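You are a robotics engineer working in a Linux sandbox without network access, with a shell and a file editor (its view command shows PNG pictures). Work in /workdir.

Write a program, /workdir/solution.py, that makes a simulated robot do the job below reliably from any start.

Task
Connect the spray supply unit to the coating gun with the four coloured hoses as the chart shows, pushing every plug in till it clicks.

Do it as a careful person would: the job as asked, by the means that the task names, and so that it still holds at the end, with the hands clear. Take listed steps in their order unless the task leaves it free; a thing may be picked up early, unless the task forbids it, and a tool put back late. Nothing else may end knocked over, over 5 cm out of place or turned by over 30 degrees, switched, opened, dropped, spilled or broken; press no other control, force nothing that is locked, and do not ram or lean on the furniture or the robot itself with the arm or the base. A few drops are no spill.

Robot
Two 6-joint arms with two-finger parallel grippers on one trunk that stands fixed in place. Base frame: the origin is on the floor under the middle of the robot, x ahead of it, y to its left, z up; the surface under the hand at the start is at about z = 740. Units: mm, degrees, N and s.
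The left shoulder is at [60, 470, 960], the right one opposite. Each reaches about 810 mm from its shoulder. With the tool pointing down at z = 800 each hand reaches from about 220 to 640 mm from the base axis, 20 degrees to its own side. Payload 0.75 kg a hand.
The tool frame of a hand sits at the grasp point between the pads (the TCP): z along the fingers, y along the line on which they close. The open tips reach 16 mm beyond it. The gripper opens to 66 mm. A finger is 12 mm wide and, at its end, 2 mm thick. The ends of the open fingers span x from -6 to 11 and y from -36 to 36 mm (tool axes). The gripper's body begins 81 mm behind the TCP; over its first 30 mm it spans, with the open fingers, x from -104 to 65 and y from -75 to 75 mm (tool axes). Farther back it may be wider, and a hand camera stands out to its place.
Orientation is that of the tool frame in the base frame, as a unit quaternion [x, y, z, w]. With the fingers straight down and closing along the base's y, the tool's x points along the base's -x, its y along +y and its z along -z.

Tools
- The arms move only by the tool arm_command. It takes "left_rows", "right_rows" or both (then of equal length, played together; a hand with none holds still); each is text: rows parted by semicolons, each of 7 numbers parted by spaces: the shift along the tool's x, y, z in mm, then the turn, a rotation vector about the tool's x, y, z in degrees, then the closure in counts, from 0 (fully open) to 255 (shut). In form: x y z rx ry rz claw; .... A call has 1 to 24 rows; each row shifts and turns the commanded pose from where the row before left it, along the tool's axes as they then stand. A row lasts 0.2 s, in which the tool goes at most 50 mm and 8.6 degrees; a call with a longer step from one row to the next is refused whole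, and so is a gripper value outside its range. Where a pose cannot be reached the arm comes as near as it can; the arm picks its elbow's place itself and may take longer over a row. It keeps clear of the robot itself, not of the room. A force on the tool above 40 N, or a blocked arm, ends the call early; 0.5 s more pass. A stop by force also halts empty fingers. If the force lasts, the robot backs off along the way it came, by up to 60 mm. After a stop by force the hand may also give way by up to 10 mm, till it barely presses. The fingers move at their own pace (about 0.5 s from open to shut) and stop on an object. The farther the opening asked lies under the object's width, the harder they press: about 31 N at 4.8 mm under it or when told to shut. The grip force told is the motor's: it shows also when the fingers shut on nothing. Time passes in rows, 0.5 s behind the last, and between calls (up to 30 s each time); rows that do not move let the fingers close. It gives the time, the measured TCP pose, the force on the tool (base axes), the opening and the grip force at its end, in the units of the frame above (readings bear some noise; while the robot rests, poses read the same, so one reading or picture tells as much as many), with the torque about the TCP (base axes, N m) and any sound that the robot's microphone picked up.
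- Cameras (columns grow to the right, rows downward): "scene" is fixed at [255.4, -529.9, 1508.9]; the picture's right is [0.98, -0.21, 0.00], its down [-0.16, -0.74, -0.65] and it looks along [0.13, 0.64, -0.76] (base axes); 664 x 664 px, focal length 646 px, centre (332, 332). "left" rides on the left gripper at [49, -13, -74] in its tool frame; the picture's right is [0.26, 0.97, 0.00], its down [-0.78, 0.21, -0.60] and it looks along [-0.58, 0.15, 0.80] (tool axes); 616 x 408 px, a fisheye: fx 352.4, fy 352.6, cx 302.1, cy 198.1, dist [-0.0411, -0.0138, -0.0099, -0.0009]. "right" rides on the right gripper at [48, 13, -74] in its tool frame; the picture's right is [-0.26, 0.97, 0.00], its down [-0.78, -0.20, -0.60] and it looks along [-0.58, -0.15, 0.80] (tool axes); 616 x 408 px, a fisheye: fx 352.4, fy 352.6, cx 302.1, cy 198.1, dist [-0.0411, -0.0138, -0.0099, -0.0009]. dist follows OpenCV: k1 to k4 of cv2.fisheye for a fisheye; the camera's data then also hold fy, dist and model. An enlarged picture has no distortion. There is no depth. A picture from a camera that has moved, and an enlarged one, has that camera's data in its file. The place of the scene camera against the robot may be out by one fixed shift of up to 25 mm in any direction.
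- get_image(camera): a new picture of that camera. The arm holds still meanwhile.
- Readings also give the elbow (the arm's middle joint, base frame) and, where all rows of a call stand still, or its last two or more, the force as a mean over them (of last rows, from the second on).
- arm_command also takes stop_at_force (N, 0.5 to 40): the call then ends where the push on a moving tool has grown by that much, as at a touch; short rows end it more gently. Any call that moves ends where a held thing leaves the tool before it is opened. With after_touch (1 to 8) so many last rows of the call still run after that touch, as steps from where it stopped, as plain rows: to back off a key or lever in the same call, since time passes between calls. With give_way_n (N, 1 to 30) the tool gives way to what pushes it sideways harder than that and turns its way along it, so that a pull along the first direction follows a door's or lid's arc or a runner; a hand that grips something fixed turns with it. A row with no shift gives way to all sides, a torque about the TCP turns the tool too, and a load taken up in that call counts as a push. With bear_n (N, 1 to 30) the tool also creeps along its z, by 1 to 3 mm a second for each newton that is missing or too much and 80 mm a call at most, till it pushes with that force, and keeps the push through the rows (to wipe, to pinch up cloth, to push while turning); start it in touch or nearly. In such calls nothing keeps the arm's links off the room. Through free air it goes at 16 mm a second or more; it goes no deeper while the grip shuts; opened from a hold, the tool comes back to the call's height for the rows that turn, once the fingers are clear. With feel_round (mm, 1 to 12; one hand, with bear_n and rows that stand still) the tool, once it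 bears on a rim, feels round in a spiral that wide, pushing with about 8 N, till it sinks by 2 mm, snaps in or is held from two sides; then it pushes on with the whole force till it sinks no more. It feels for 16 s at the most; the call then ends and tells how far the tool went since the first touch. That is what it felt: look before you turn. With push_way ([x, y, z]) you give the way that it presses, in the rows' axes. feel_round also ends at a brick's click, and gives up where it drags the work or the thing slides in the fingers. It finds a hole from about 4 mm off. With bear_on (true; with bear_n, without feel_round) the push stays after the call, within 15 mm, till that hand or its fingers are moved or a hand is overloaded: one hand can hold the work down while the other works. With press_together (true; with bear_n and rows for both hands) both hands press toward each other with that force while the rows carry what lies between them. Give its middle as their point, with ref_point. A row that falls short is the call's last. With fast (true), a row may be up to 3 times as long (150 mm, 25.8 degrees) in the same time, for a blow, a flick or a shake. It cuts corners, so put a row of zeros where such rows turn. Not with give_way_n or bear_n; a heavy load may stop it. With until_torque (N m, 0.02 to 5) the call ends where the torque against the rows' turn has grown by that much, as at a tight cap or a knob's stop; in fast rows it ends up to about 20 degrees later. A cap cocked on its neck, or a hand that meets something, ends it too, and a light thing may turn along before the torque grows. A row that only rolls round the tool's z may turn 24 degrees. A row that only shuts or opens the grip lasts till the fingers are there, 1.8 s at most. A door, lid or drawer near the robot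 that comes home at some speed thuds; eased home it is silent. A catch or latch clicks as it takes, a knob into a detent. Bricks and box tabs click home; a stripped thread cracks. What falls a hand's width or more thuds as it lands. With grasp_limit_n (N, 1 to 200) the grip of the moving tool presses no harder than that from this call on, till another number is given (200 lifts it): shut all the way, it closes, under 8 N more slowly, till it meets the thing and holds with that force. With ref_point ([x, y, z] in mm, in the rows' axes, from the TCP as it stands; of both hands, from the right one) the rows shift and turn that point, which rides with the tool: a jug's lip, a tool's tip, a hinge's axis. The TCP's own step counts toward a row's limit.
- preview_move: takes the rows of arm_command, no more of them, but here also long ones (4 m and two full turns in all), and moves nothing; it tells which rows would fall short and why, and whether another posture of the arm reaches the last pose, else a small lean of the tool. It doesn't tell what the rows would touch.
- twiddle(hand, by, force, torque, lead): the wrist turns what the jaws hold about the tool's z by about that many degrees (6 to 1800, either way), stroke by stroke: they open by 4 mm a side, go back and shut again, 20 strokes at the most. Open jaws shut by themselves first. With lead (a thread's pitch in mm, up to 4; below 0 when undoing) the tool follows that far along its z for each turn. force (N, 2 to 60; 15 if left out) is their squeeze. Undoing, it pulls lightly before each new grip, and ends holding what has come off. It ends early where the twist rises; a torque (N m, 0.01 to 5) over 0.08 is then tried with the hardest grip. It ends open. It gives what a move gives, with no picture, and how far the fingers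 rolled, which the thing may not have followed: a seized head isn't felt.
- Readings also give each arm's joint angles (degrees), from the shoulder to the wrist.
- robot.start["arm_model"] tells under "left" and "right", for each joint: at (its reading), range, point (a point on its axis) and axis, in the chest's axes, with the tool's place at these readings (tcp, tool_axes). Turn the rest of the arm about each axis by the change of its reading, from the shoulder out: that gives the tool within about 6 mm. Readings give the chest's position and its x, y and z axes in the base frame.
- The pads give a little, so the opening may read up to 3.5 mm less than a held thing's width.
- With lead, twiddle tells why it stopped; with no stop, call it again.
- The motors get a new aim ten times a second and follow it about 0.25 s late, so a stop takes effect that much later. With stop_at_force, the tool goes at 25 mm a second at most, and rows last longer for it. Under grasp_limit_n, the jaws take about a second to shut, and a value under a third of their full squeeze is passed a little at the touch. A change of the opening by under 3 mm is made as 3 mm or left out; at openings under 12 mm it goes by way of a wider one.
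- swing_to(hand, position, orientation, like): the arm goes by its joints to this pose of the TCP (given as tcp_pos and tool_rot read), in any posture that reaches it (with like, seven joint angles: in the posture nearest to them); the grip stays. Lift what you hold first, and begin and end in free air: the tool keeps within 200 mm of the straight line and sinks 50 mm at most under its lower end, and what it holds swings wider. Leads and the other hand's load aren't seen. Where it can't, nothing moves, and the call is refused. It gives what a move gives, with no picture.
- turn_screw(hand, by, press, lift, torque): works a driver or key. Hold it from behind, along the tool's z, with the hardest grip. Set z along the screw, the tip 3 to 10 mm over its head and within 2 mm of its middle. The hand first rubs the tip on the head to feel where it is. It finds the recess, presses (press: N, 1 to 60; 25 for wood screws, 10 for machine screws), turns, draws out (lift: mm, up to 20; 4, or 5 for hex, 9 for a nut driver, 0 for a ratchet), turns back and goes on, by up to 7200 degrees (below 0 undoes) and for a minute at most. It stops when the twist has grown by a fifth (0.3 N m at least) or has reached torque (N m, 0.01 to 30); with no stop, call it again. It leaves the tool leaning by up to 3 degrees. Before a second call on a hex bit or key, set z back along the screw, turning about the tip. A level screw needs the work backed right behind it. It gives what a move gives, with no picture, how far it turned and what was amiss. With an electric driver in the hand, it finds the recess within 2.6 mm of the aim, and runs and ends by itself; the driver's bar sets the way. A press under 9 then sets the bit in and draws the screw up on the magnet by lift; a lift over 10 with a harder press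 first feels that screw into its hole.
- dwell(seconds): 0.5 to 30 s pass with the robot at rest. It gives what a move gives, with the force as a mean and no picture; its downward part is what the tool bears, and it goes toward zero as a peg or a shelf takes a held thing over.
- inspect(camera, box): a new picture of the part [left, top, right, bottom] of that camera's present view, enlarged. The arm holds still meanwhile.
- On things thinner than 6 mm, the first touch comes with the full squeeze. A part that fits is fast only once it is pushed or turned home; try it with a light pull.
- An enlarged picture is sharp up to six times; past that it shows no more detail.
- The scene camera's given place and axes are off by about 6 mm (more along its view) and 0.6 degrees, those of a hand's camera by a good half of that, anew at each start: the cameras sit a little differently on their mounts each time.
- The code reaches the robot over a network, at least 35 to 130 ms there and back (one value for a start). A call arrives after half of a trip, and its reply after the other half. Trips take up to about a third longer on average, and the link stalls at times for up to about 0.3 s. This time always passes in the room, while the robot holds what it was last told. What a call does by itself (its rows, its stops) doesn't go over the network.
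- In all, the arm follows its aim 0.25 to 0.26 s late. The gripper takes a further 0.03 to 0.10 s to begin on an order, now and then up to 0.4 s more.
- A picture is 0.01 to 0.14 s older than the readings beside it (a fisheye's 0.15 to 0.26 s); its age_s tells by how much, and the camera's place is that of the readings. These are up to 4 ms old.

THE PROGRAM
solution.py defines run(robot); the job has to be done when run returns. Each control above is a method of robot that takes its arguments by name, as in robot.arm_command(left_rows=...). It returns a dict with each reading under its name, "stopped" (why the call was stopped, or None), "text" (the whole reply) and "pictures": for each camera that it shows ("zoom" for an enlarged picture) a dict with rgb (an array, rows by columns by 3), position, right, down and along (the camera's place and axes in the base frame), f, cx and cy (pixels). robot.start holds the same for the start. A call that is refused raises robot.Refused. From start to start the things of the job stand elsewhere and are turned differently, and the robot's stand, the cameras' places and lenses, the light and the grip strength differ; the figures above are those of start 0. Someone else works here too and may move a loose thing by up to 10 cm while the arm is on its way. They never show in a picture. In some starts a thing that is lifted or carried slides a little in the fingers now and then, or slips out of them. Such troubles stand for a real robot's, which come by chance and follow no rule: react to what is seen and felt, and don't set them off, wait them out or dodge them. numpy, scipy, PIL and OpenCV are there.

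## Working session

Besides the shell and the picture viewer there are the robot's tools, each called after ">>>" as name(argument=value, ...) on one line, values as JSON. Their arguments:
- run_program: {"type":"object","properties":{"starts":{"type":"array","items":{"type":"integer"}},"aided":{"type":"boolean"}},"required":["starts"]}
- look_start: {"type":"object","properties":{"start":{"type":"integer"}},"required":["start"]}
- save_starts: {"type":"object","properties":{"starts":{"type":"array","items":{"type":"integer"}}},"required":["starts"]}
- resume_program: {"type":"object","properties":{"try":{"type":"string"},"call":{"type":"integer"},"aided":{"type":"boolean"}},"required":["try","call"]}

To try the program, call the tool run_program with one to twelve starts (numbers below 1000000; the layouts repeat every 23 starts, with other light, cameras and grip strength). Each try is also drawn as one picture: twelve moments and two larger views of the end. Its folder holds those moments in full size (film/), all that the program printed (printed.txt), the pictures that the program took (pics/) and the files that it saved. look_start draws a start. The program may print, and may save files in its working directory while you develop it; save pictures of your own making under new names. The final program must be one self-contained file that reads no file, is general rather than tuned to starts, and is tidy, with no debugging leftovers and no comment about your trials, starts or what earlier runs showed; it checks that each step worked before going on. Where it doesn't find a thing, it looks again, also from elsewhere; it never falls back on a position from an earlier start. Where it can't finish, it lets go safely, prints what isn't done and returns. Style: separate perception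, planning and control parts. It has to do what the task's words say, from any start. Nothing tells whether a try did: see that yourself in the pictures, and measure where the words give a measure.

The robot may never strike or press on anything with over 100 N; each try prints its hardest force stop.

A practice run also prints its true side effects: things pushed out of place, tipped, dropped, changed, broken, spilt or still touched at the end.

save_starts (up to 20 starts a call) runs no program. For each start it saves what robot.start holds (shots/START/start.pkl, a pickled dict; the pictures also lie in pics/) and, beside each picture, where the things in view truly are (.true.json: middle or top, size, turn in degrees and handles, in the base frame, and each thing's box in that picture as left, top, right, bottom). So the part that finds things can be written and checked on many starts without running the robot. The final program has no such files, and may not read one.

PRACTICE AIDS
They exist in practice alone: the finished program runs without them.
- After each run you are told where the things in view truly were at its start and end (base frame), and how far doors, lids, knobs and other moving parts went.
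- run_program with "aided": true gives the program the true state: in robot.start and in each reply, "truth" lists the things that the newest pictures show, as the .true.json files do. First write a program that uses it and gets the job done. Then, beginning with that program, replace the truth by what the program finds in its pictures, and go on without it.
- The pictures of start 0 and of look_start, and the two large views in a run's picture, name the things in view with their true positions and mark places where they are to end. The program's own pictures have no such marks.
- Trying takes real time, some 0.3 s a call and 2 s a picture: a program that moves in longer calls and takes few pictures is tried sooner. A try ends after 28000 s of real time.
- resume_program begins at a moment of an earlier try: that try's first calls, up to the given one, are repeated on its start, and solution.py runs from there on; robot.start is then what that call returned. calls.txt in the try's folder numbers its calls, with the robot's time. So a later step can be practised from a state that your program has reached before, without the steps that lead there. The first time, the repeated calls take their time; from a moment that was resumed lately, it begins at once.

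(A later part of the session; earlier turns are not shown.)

View /workdir/tmp/m.png

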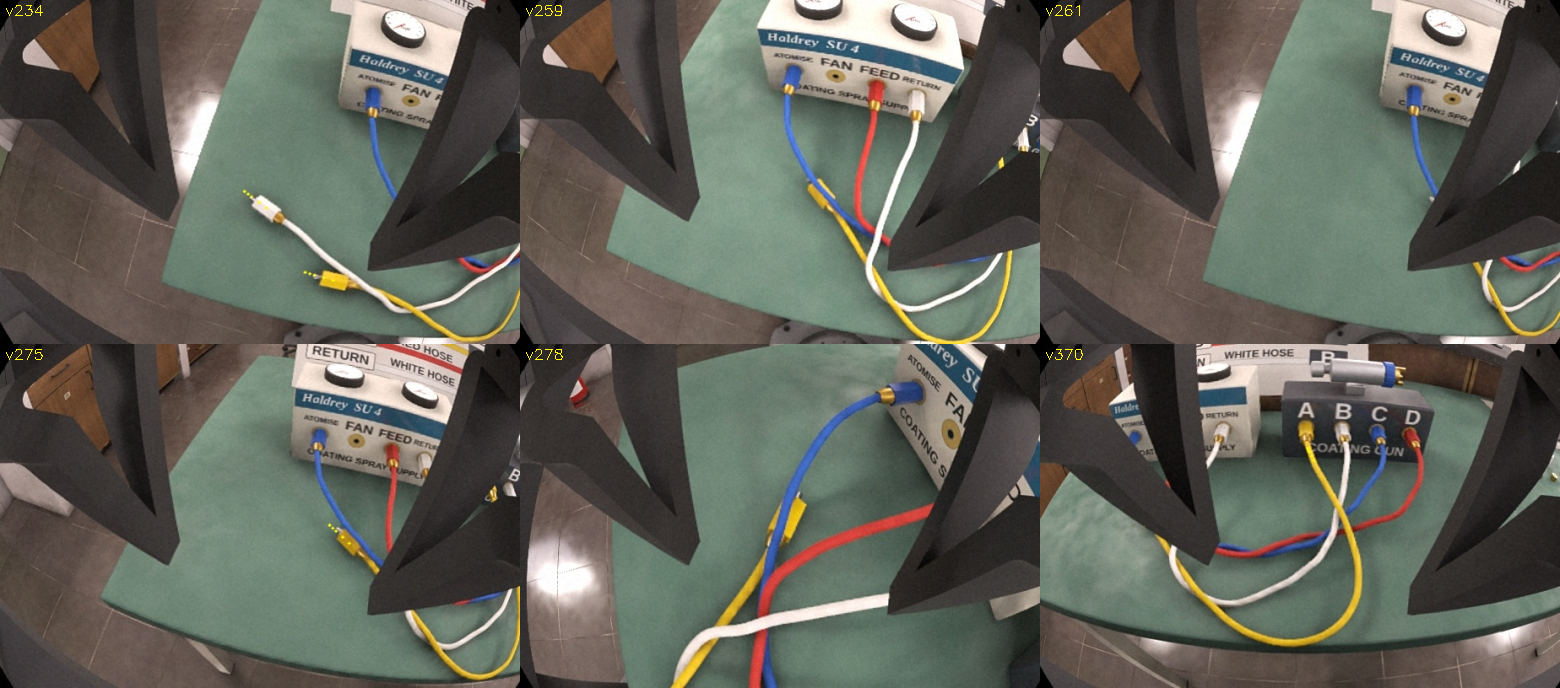

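```bash
cd /workdir; ls; ls parts; wc -l parts/*; cat parts/40_job.py
```

```text
__pycache__
dev
parts
pics
runs
shots
solution.py
start0
tmp
00_head.py
10_vision.py
11_chart.py
12_bench.py
20_plan.py
30_arm.py
40_job.py
90_dev.py
   120 parts/00_head.py
   427 parts/10_vision.py
    72 parts/11_chart.py
   147 parts/12_bench.py
   456 parts/20_plan.py
   202 parts/30_arm.py
   506 parts/40_job.py
   156 parts/90_dev.py
  2086 total


class Job:
    """The steps of the job, from finding the units to checking the plugs."""
    MOST_TRIES = 10
    # The force in N and the lean (see plugging_pose) of each push, till the plug clicks.
    PUSHES = ((17, (0, 0)), (20, (0, 0)), (20, (2, 0)), (20, (0, 2)), (20, (0, -2)), (20, (-2, 0)), (24, (0, 0)))
    LAST_PUSHES = ((12, (0, 0)), (16, (2, 0)))  # the catch takes a little before the plug is right home

    def __init__(self, robot):
        self.robot = robot
        self.bench = Bench(robot.start)
        self.arms = {side: Arm(robot, side, self.bench) for side in ('left', 'right')}
        self.parked = set()
        self.links = []

    # ----- The room that the arms share

    def boxes(self):
        return self.bench.boxes() + [plug_box(link.socket) for link in self.links if link.done]

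    def park(self, arm):
        if arm.side not in self.parked:
            arm.travel(Pose(np.array([270, 500 * arm.chain.outward, 990.0]), tool_axes(0, 0)), self.boxes())
            self.parked.add(arm.side)

    def use(self, side):
        """The arm on this side, with the other one out of its way."""
        self.park(self.arms['left' if side == 'right' else 'right'])
        self.parked.discard(side)
        return self.arms[side]

    def look_at(self, side, target, distance, ways):
        """A picture of the target, from the first of these ways that the arm reaches; or None."""
        hand = viewpoint(self.arms[side].chain, self.arms[side].mount, target, distance, ways, self.boxes())
        if hand is None:
            return None
        try:
            arm = self.use(side)
            arm.asked_opening = FULL_OPENING
            arm.travel(hand, self.boxes())
        except Setback as setback:
            print(f'On the way to a picture, {setback}')
            return None
        return arm.look()

    def overlook(self, target, distance, pitch):
        """A picture of the target from the front, by the handier arm if it can take one; or None."""
        sides = sorted(self.arms, key=lambda side: (np.linalg.norm(self.arms[side].chain.shoulder - target)
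                                                    + 120 * (side in self.parked)))
        views = (self.look_at(side, target, distance, inward(self.arms[side].chain, pitch)) for side in sides)
        return next(filter(None, views), None)

    # ----- Finding things

    def find_unit(self, side, unit):
        """Finds the unit's sockets from above and from the front, which also shows how the hand truly lies."""
        arm = self.arms[side]
        row = socket_row(arm.find_fingers(self.robot.start['pictures'][side]), unit)
        first = np.array([480, 230 if unit == 'supply' else 0, SOCKET_Z])
        targets = [first + shift * Y_AXIS for shift in (0, 110, -110, 220, -220, 55, -55, 165, -165, 0)]
        for target in targets:
            view = self.look_at(side, row.mean(0) if len(row) else target, 340, inward(arm.chain, 0))
            view = view and arm.find_fingers(view.picture)
            seen, row = len(row), [] if view is None else socket_row(view, unit)
            if len(row) == 4:
                self.bench.add_rings(side, view, unit, range(4), sharpened(view, row, unit))
                return self.calibrate(side, unit)
            if len(row) < seen:
                row = []
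        raise Setback(f'the sockets of the {unit} unit were not found')

    def calibrate(self, side, unit):
        """Sights the unit's sockets from several ways, which shows how the arm's joints truly stand."""
        for distance, pitch, yaws in ((215, 25, (0, 15, 30)), (240, 10, (60, 45, 30)), (240, 10, (-55, -40, -25, -10))):
            ways = inward(self.arms[side].chain, pitch, yaws)
            view = self.look_at(side, self.bench.socket(unit, 1.5), distance, ways)
            if view is not None:
                view = self.arms[side].find_fingers(view.picture)
                indices, rings = known_rings(view, self.bench.socket(unit, np.arange(4)))
                if len(rings) > 1:
                    self.bench.add_rings(side, view, unit, indices, sharpened(view, rings, unit))

    def read_labels(self, side, unit):
        """Pictures of the labels above the unit's sockets."""
        arm, labels = self.arms[side], {}
        areas = np.array([label_points(self.bench.socket(unit, index), unit) for index in range(4)])
        for aside in (15, 60, -60, 110, -110):
            target = self.bench.socket(unit, 1.5) + [0, aside * arm.chain.outward, 20]
            if self.look_at(side, target, 310, inward(arm.chain, 20)):
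                view = arm.look(areas.reshape(-1, 3))
                for index, area in enumerate(areas):
                    if view.shows(area).mean() > 0.98:
                        labels.setdefault(index, printed(view, area))
            if len(labels) == len(areas):
                return [labels[index] for index in sorted(labels)]
        raise Setback(f'the labels of the {unit} unit could not be read')

    def read_chart(self, side, unit):
        """For each hose colour, the index of its socket on the unit."""
        labels = self.read_labels(side, unit)
        around = self.bench.socket(unit, 1.5) + [215, -25, 110]
        other = 'left' if side == 'right' else 'right'
        for distance, hand, aside in itertools.product((400, 460, 340), (side, other), (0, -80, 80)):
            arm, target = self.arms[hand], around + aside * Y_AXIS
            for _ in range(3):
                view = self.look_at(hand, target, distance, inward(arm.chain, 12))
                fields = view and chart_fields(view, unit, around)
                if not fields:
                    break
                points = np.reshape(list(fields.values()), (-1, 3))
                if len(fields) == len(VIVID) and (column := read_column(arm.look(points), fields, labels)):
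                    return column
                target = points.mean(0) - 20 * OUTWARD[unit] * Y_AXIS  # the bars have to show, too
        raise Setback(f'the chart could not be read for the {unit} unit')

    def may_lie_at(self, view, colour, places):
        """Which of these places lie over the working area, and do not show the colour's plug that is home."""
        middle = min(x for x, _ in self.bench.middles.values()) - 120
        home = [plug_box(link.socket) for link in self.links if link.colour == colour and link.done]
        return (np.abs(places[:, 0] - middle) < 190) & view.shows(view.at_height(view.project(places), TABLE), home)

    def note_plugs(self, view, links):
        """Gives each plug in the view to the open link of its colour that expects one nearest to it."""
        for colour in {link.colour for link in links}:
            ends = [link for link in self.links if link.colour == colour and not link.done]
            found = find_plugs(view, colour, self.boxes(), partial(self.may_lie_at, view, colour),
                               any(end.lost for end in ends))
            for end in ends:
                found += find_in_socket(view, colour, end.socket, self.boxes()) if end.tries else []
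            for plug, _ in sorted(found, key=lambda each: each[1]):
                link = min(ends, key=lambda end: np.linalg.norm(end.place - plug.p))
                if link in links:
                    link.plug = plug
        for link in links:
            link.place = link.place if link.plug is None else link.plug.p

    def table_targets(self, beyond):
        """Places along the table in front of the units, up to so far beyond the middles of their rows of sockets."""
        (face, left), (_, right) = self.bench.middles['supply'], self.bench.middles['gun']
        return [np.array([face - 110, y, TABLE]) for y in np.arange(right - beyond, left + beyond, 115)]

    def overview(self):
        """Looks along the hoses, for their plugs and for which hose lies across which."""
        for target in self.table_targets(175):
            view = self.overlook(target, 330, -18)
            if view is not None:
                self.note_plugs(view, [link for link in self.links if link.plug is None])
                for upper, lower, y in crossings(view, target, self.boxes()):
                    for link, top in itertools.product(self.links, repeat=2):
                        if ((top.colour, link.colour) == (upper, lower) and top.unit == link.unit
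                                and link.beyond(y * Y_AXIS) > -60):
                            link.under.add(top)

    def survey(self, links):
        """Looks over the table till the plugs of these links are found, the likeliest places first."""
        for pitch, beyond in ((-18, 275), (0, 335)):
            targets = self.table_targets(beyond)
            while targets and (missing := [link for link in links if link.plug is None]):
                gaps = [min(abs(link.place[1] - y) for link in missing) for _, y, _ in targets]
                view = self.overlook(targets.pop(np.argmin(gaps)), 330, pitch)
                if view is not None:
                    self.note_plugs(view, missing)

    # ----- Taking a plug

    def plan(self, link, obstacles, only_shift):
        """How to take the link's plug: to plug it in, or else to lay it in a better place."""
        boxes, plans = self.boxes(), []
        for arm in self.arms.values():
            plans += [] if only_shift else plugging_plans(arm.chain, link.plug, obstacles, link.socket, boxes)
            plans += shifting_plans(arm.chain, link.plug, obstacles, boxes)
        variety = np.random.default_rng(link.tries).uniform(0, 2 * (link.tries - link.shifts - 1), len(plans))
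        detour = 9 + 6 * link.shifts
        costs = {plan: plan.cost + extra + 2 * (plan.side in self.parked) + (0 if plan.plugs_in else detour)
                 for plan, extra in zip(plans, variety)}
        while costs:
            plan = min(costs, key=lambda each: costs[each] + link.handicaps[each.side])
            del costs[plan]
            arm, above = self.arms[plan.side], backed(plan.hand, 70)
            if arm.chain.reaches(plan.hand) and arm.chain.reaches(above):
                if plan.side in self.parked or arm.can_go(above, backed(plan.hand, -4)):
                    return plan
                link.handicaps[plan.side] += 1.5
        raise Setback('there is no way to take the plug')

    def examine(self, link, plan):
        """Measures the link's plug from above, with the hand that is to take it. Returns the picture."""
        view = self.look_at(plan.side, link.plug.p, 195, downward(self.arms[plan.side].chain.angles(plan.hand)[0]))
        if view is None:
            link.handicaps[plan.side] += 10
            raise Setback('the plug cannot be seen from close by')
        link.plug = None
        self.note_plugs(view, [link])
        if link.plug is None:
            raise Setback('the plug is no longer where it was seen')
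        close_up = self.arms[plan.side].look(round_plug(link.plug, 20))
        self.measure(close_up, link, [3, 3, 1.5, 6, 5])
        for top in set(self.open_links()) - link.pinned_by - {link}:
            if top.unit == link.unit and lies_on(close_up, top.colour, link.plug):
                link.pinned_by.add(top)
                raise Setback(f'the {top.colour} hose lies on the plug and has to go first')
        return view

    def measure(self, view, link, spread):
        """Sharpens what is known of the plug's pose, if its outline is clear."""
        plug, support, match = fit_loose_plug(view, link.colour, link.plug, spread, self.bench.boxes(), link.aloft)
        if support > 0.45 and match > 0.3:
            link.plug, link.place = plug, plug.p
        elif best_match(view, link.colour, link.plug, [1.5, 1.5, 1, 2, 2, 0.1])[1] < 0.35:
            link.plug = None
            raise Setback('the plug is not where it was expected')

    def take_hold(self, arm, link, grasp):
        """Shuts the fingers on the plug. Returns the hand's pose in the plug's frame."""
        arm.asked_opening, hand = grasp.opening, grasp.on(link.plug)
        arm.move(*route(arm.chain, arm.pose, backed(hand, 70), grasp.opening + 10, self.boxes()), backed(hand, 36))
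        self.measure(arm.look(round_plug(link.plug, 20)), link, [3, 3, 2.5, 2.5, 3])
        hand = grasp.on(link.plug)
        arm.reach(backed(hand, 18), 2.0)
        arm.reach(backed(hand, grasp.rise), 2.2)
        if grasp.rise > 0.8:
            arm.grip(grasp.width + 1)
            arm.move(hand)
        grip = replace(grasp, skew=0, pitch=grasp.pitch - link.plug.tilt, roll=0).hand
        link.plug = None
        arm.grip(0)
        self.check_hold(arm, grasp.on_hose)
        return grip

    def pick(self, arm, link, grasp, slide):
        """Takes the plug, slides it free and lifts it. Returns the hand's pose in the plug's frame."""
        stuck = link.in_socket
        grip = self.take_hold(arm, link, grasp)
        if stuck:
            self.pull_out(arm, grip)
        else:
            free = arm.pose.shifted(slide + 8 * Z_AXIS)
            if slide.any() and clearance(stacked([free]), grasp.width, self.boxes()) > 4 and arm.chain.reaches(free):
                arm.move(arm.pose.shifted(8 * Z_AXIS), free, stride=10.0)
            arm.move(backed(arm.pose, 55))
            arm.anchor()
        self.check_hold(arm, grasp.on_hose)
        return grip

    @staticmethod
    def check_hold(arm, on_hose=False):
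        low, high = (2.5, 9) if on_hose else (12, 19.5)
        if not low < arm.opening < high:
            raise Setback(f'the fingers are {arm.opening:.0f} mm apart, so they do not hold the plug')

    def held(self, view, link, grip):
        """The hand's pose in the frame of the plug that it holds, as the view shows it."""
        fits = []
        for pitch in (0, 15, -15, 30, -30):
            prior = (view.hand @ grip.inverse()).varied([0, 0, 0, 0, pitch, 0])
            fits.append(fit_plug(view, link.colour, prior, [4, 0.7, 3, 3, 8]))
            if fits[-1][1] > 0.56:
                break
        plug, support, _ = max(fits, key=lambda fit: fit[1] + 0.2 * fit[2])
        if support < 0.42:
            raise Setback('the plug has moved too far in the fingers')
        axis = plug.R[:, 0]
        side = unit_vector(np.cross(axis, view.hand.R[:, 2]))
        return Pose(plug.p, np.c_[axis, side, np.cross(axis, side)]).inverse() @ view.hand

    def put_down(self, arm, link, spot, grasp):
        hand = backed(spot @ grasp.upright, 4)
        arm.travel(backed(hand, 30), self.boxes())
        arm.reach(hand, 3.0)
        link.place = spot.p
        self.let_go(arm, grasp.opening)

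    def let_go(self, arm, opening):
        arm.grip(opening)
        arm.move(backed(arm.pose, 70))
        arm.anchor()

    # ----- Plugging in

    def sight(self, arm, link, socket, grip, within):
        """A picture of the held plug before its socket, the hold on the plug, and a test for what the plug hides."""
        self.check_hold(arm)
        around = socket + grid([0], [-1, 1], [-1, 1]) * (within + 13)
        view = arm.look(np.vstack([around, round_plug(arm.pose @ grip.inverse(), 5)]))
        grip = self.held(view, link, grip)
        return view, grip, behind_plug(view, view.hand @ grip.inverse())

    def find_socket(self, arm, link, grip, roll):
        """Carries the plug to its socket. Returns the socket's place and the hold on the plug, from one picture."""
        expected = link.socket
        below = 0.7 * max(arm.chain.angles(grip)[1] - 24, 0)  # the flatter the fingers lie, the more the plug hides
        middle = abs(arm.mount.p[1]) - 6  # the camera looks between the fingers from one side
        for aside in (middle, middle + 9, middle - 10):
            arm.travel(plugging_pose(grip, expected - [0, aside * arm.chain.outward, below], roll, 45), self.boxes())
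            view, grip, hidden = self.sight(arm, link, expected, grip, 16)
            for guess in find_rings(view, expected, (26, 26), hidden):
                socket, support = fit_ring(view, guess, RING_RADIUS[link.unit], [6, 6, 6], hidden)
                if support > 0.3 and np.abs(guess - expected).max() <= 16:
                    return socket, grip
        raise Setback('the socket was not seen')

    def choose_roll(self, arm, link, grip):
        roll, cost = best_roll(arm.chain, grip, link.socket, self.boxes())
        if cost > 26 or grip.local(np.zeros(3))[2] > TIP_Z + 1.5 or arm.chain.angles(grip)[1] > 50:
            raise Setback('the plug lies badly in the fingers')
        return roll

    def plug_in(self, arm, link, grip):
        grip = self.held(arm.look(round_plug(arm.pose @ grip.inverse(), 8)), link, grip)
        roll = self.choose_roll(arm, link, grip)
        socket, grip = self.find_socket(arm, link, grip, roll)
        for _ in range(3):
            arm.move(plugging_pose(grip, socket, roll, 28), stride=10.0)
            view, grip, hidden = self.sight(arm, link, socket, grip, 6)
            self.choose_roll(arm, link, grip)
            ring, support = max((fit_ring(view, socket + shift, RING_RADIUS[link.unit], [3, 6, 6], hidden)
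                                 for shift in grid([0], [0, -2, 2], [0, -2, 2])), key=lambda fit: fit[1])
            socket = ring if support > 0.35 else socket
            if self.push_home(arm, grip, socket, roll):
                link.done, link.place = True, link.socket
                return self.let_go(arm, 26)
            self.check_hold(arm)
            self.pull_out(arm, grip)
            arm.move(plugging_pose(grip, socket, roll, 45))
            arm.anchor()
        raise Setback('the plug did not click in')

    def push_home(self, arm, grip, socket, roll):
        """Sets the plug's tip into the socket and pushes, wiggling it if need be. Returns whether it clicked."""
        plug, socket = grip.local(np.zeros(3)), socket + 0.8 * Z_AXIS  # the hand sinks as it goes in

        def short():
            return socket[0] - SEAT - arm.pose.place(plug)[0]

        for stops in ((15,), (38, 15), (38, 15)):  # a new run-up lets the joints settle anew
            arm.move(*(plugging_pose(grip, socket, roll, by) for by in stops), stride=5.0)
            if np.linalg.norm((arm.pose.place(plug) - socket)[1:]) < 2.2:
                break
        arm.move(plugging_pose(grip, socket, roll, 6.5), stride=3.0)
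        arm.sounds.clear()
        if short() > 10:
            arm.push(plugging_pose(grip, socket, roll, 5), plug, 6)
        for force, lean in self.PUSHES:
            if arm.heard('snap') or not -1 < short() < 10:
                break
            arm.push(plugging_pose(grip, socket, roll, 2, lean), plug, force)
        for force, lean in self.LAST_PUSHES:
            if arm.heard('snap') and short() > 1.5:
                arm.push(plugging_pose(grip, socket, roll, 0, lean), plug, force)
        return arm.heard('snap')

    def press_again(self, arm, link, grasp):
        """Pushes in a plug that stands out of its socket. The last check shows whether it has gone home."""
        link.pressed = True
        plug = self.take_hold(arm, link, grasp).local(np.zeros(3))
        home = arm.pose.shifted(3 * X_AXIS)
        for force in (14, 20):
            arm.push(home, plug, force)
        link.done, link.place = True, link.socket
        self.let_go(arm, grasp.opening)

    @staticmethod
    def pull_out(arm, grip):
        """Draws the held plug straight out of the socket."""
        out = arm.pose.shifted(-20 * X_AXIS)
        for force in (2, 10, 18, 26):
            arm.push(out, grip.local(np.zeros(3)), -force)
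            if arm.pose.p[0] < out.p[0] + 10:
                return
        raise Setback('the plug sticks in the socket')

    # ----- The whole job

    def prepare(self, link, only_shift):
        """Finds the link's plug, and settles on a plan with the hand that has looked at it last.

        Returns the plan, that hand's picture and what lies round the plug.
        """
        self.survey([link])
        if link.plug is None:
            link.lost = True
            raise Setback('the plug was not found')
        plan = self.plan(link, np.zeros((0, 3)), only_shift)
        for _ in range(3):
            side, view = plan.side, self.examine(link, plan)
            obstacles = clutter(view, link.colour, link.plug, self.boxes())
            plan = self.plan(link, obstacles, only_shift)
            if plan.side == side:
                return plan, view, obstacles
        raise Setback('neither hand can take the plug')

    def connect(self, link, only_shift):
        """Takes the link's plug, and plugs it in or lays it in a better place.

        With only_shift, that is where it can rest while the other end of its hose is plugged in.
        """
        plan, view, obstacles = self.prepare(link, only_shift)
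        arm = self.arms[plan.side]
        least = max(link.beyond(link.rest), link.beyond(link.place)) - 20 if only_shift else 60
        if not plan.plugs_in:
            link.shifts += 1
            table = link.socket * [1, 1, 0] + [-110, link.outward * max(least, link.beyond(link.place)), TABLE]
            view = self.look_at(plan.side, table, 330, inward(arm.chain, -18)) or view
        spot = plan_spot(self.bench.chains.values(), arm.chain, link, plan.grasp, least, view, self.boxes())
        if spot is None and not plan.plugs_in:
            link.handicaps[plan.side] += 3
            raise Setback('there is no better place for the plug')
        spot = spot or lying([*link.place[:2], TABLE + HEX_RADIUS], link.plug.heading)
        try:
            if link.in_socket and plan.plugs_in and not link.pressed:
                return self.press_again(arm, link, plan.grasp)
            grip = self.pick(arm, link, plan.grasp, slide_free(link.plug, plan.grasp, obstacles))
            if plan.plugs_in:
                self.plug_in(arm, link, grip)
            else:
                self.put_down(arm, link, spot, plan.grasp)
                link.plug = spot
        except Setback:
            self.recover(arm, link, spot, plan.grasp)
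            raise
        finally:
            link.drag_other()

    def recover(self, arm, link, spot, grasp):
        """Lays down what the hand holds, and takes the hand up."""
        if arm.asked_opening == 0 and arm.opening > 2 and arm.pose.p[2] > TABLE + 35:
            with suppress(Setback):
                arm.move(arm.pose.shifted(-np.clip(arm.pose.p[0] - link.socket[0] + 50, 0, 40) * X_AXIS))
                return self.put_down(arm, link, spot, grasp)
        if not link.done:
            link.place = np.array([*arm.pose.p[:2], TABLE])
        self.let_go(arm, grasp.opening)

    def lay_out(self, columns):
        """Makes the links from the chart's columns, which give for each unit and colour the index of a socket."""
        for colour in columns['supply']:
            ends = [Link(colour, unit, column[colour], self.bench.socket(unit, column[colour]),
                         self.bench.socket(unit, 1.5) + [-110, 130 * OUTWARD[unit], -50])
                    for unit, column in columns.items()]
            ends[0].other, ends[1].other = ends[::-1]
            self.links += ends

    def open_links(self):
        return [link for link in self.links if not link.done and link.tries < self.MOST_TRIES]

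    def connect_all(self):
        while links := self.open_links():
            self.survey([link for link in links if link.other.done and not link.lost])
            link = min(links, key=lambda each: lateness(each, self.links))
            only_shift = link.other in links and link.other.exposed and link.other.tries < 3
            link = link.other if only_shift else link
            link.tries += 1
            try:
                self.connect(link, only_shift)
                if link.done and link.other.done:
                    for each in self.open_links():
                        each.plug = None
                    self.survey(self.open_links())
            except Setback as setback:
                print(f'{link}: {setback}')

    def check(self, unit):
        """Looks whether the unit's plugs are still home. One that two pictures show standing out is open again."""
        plugged = [link for link in self.links if link.done and link.unit == unit]
        doubts = dict.fromkeys(plugged, 0)
        for pitch, aside in ((0, 0), (10, 50), (10, -50), (-10, 0)):
            view = doubts and self.overlook(self.bench.socket(unit, 1.5) + [-SEAT, aside, 0], 270, pitch)
            if view:
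                arm = next(arm for side, arm in self.arms.items() if side not in self.parked)
                gaps = {link: stand_out(arm.look(round_plug(seated(link.socket), 14)), link.colour, link.socket,
                                        self.bench.boxes()) for link in plugged}
                usual = np.median([gap for gap in gaps.values() if np.isfinite(gap)] or [0])
                excess = {link: gaps[link] - usual - (2.7 if link.pressed else 1.5) for link in doubts}
                doubts = {link: count + (excess[link] > 0) for link, count in doubts.items()
                          if excess[link] > 0 or np.isnan(excess[link])}
        for link in (link for link, count in doubts.items() if count >= 2):
            print(f'{link}: the plug is no longer home')
            link.done, link.plug = False, None

    def work(self):
        columns = {}
        for side, unit in (('left', 'supply'), ('right', 'gun')):
            self.find_unit(side, unit)
            columns[unit] = self.read_chart(side, unit)
        self.lay_out(columns)
        self.overview()
        self.survey(self.links)
        while self.open_links():
            self.connect_all()
            for unit in columns:
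                self.check(unit)


def run(robot):
    job = Job(robot)
    try:
        job.work()
    except Setback as setback:
        print(f'The job is not done: {setback}')
    for arm in job.arms.values():
        with suppress(Setback):
            job.park(arm)
    for link in job.links:
        if not link.done:
            print(f'Not done: {link}')
```

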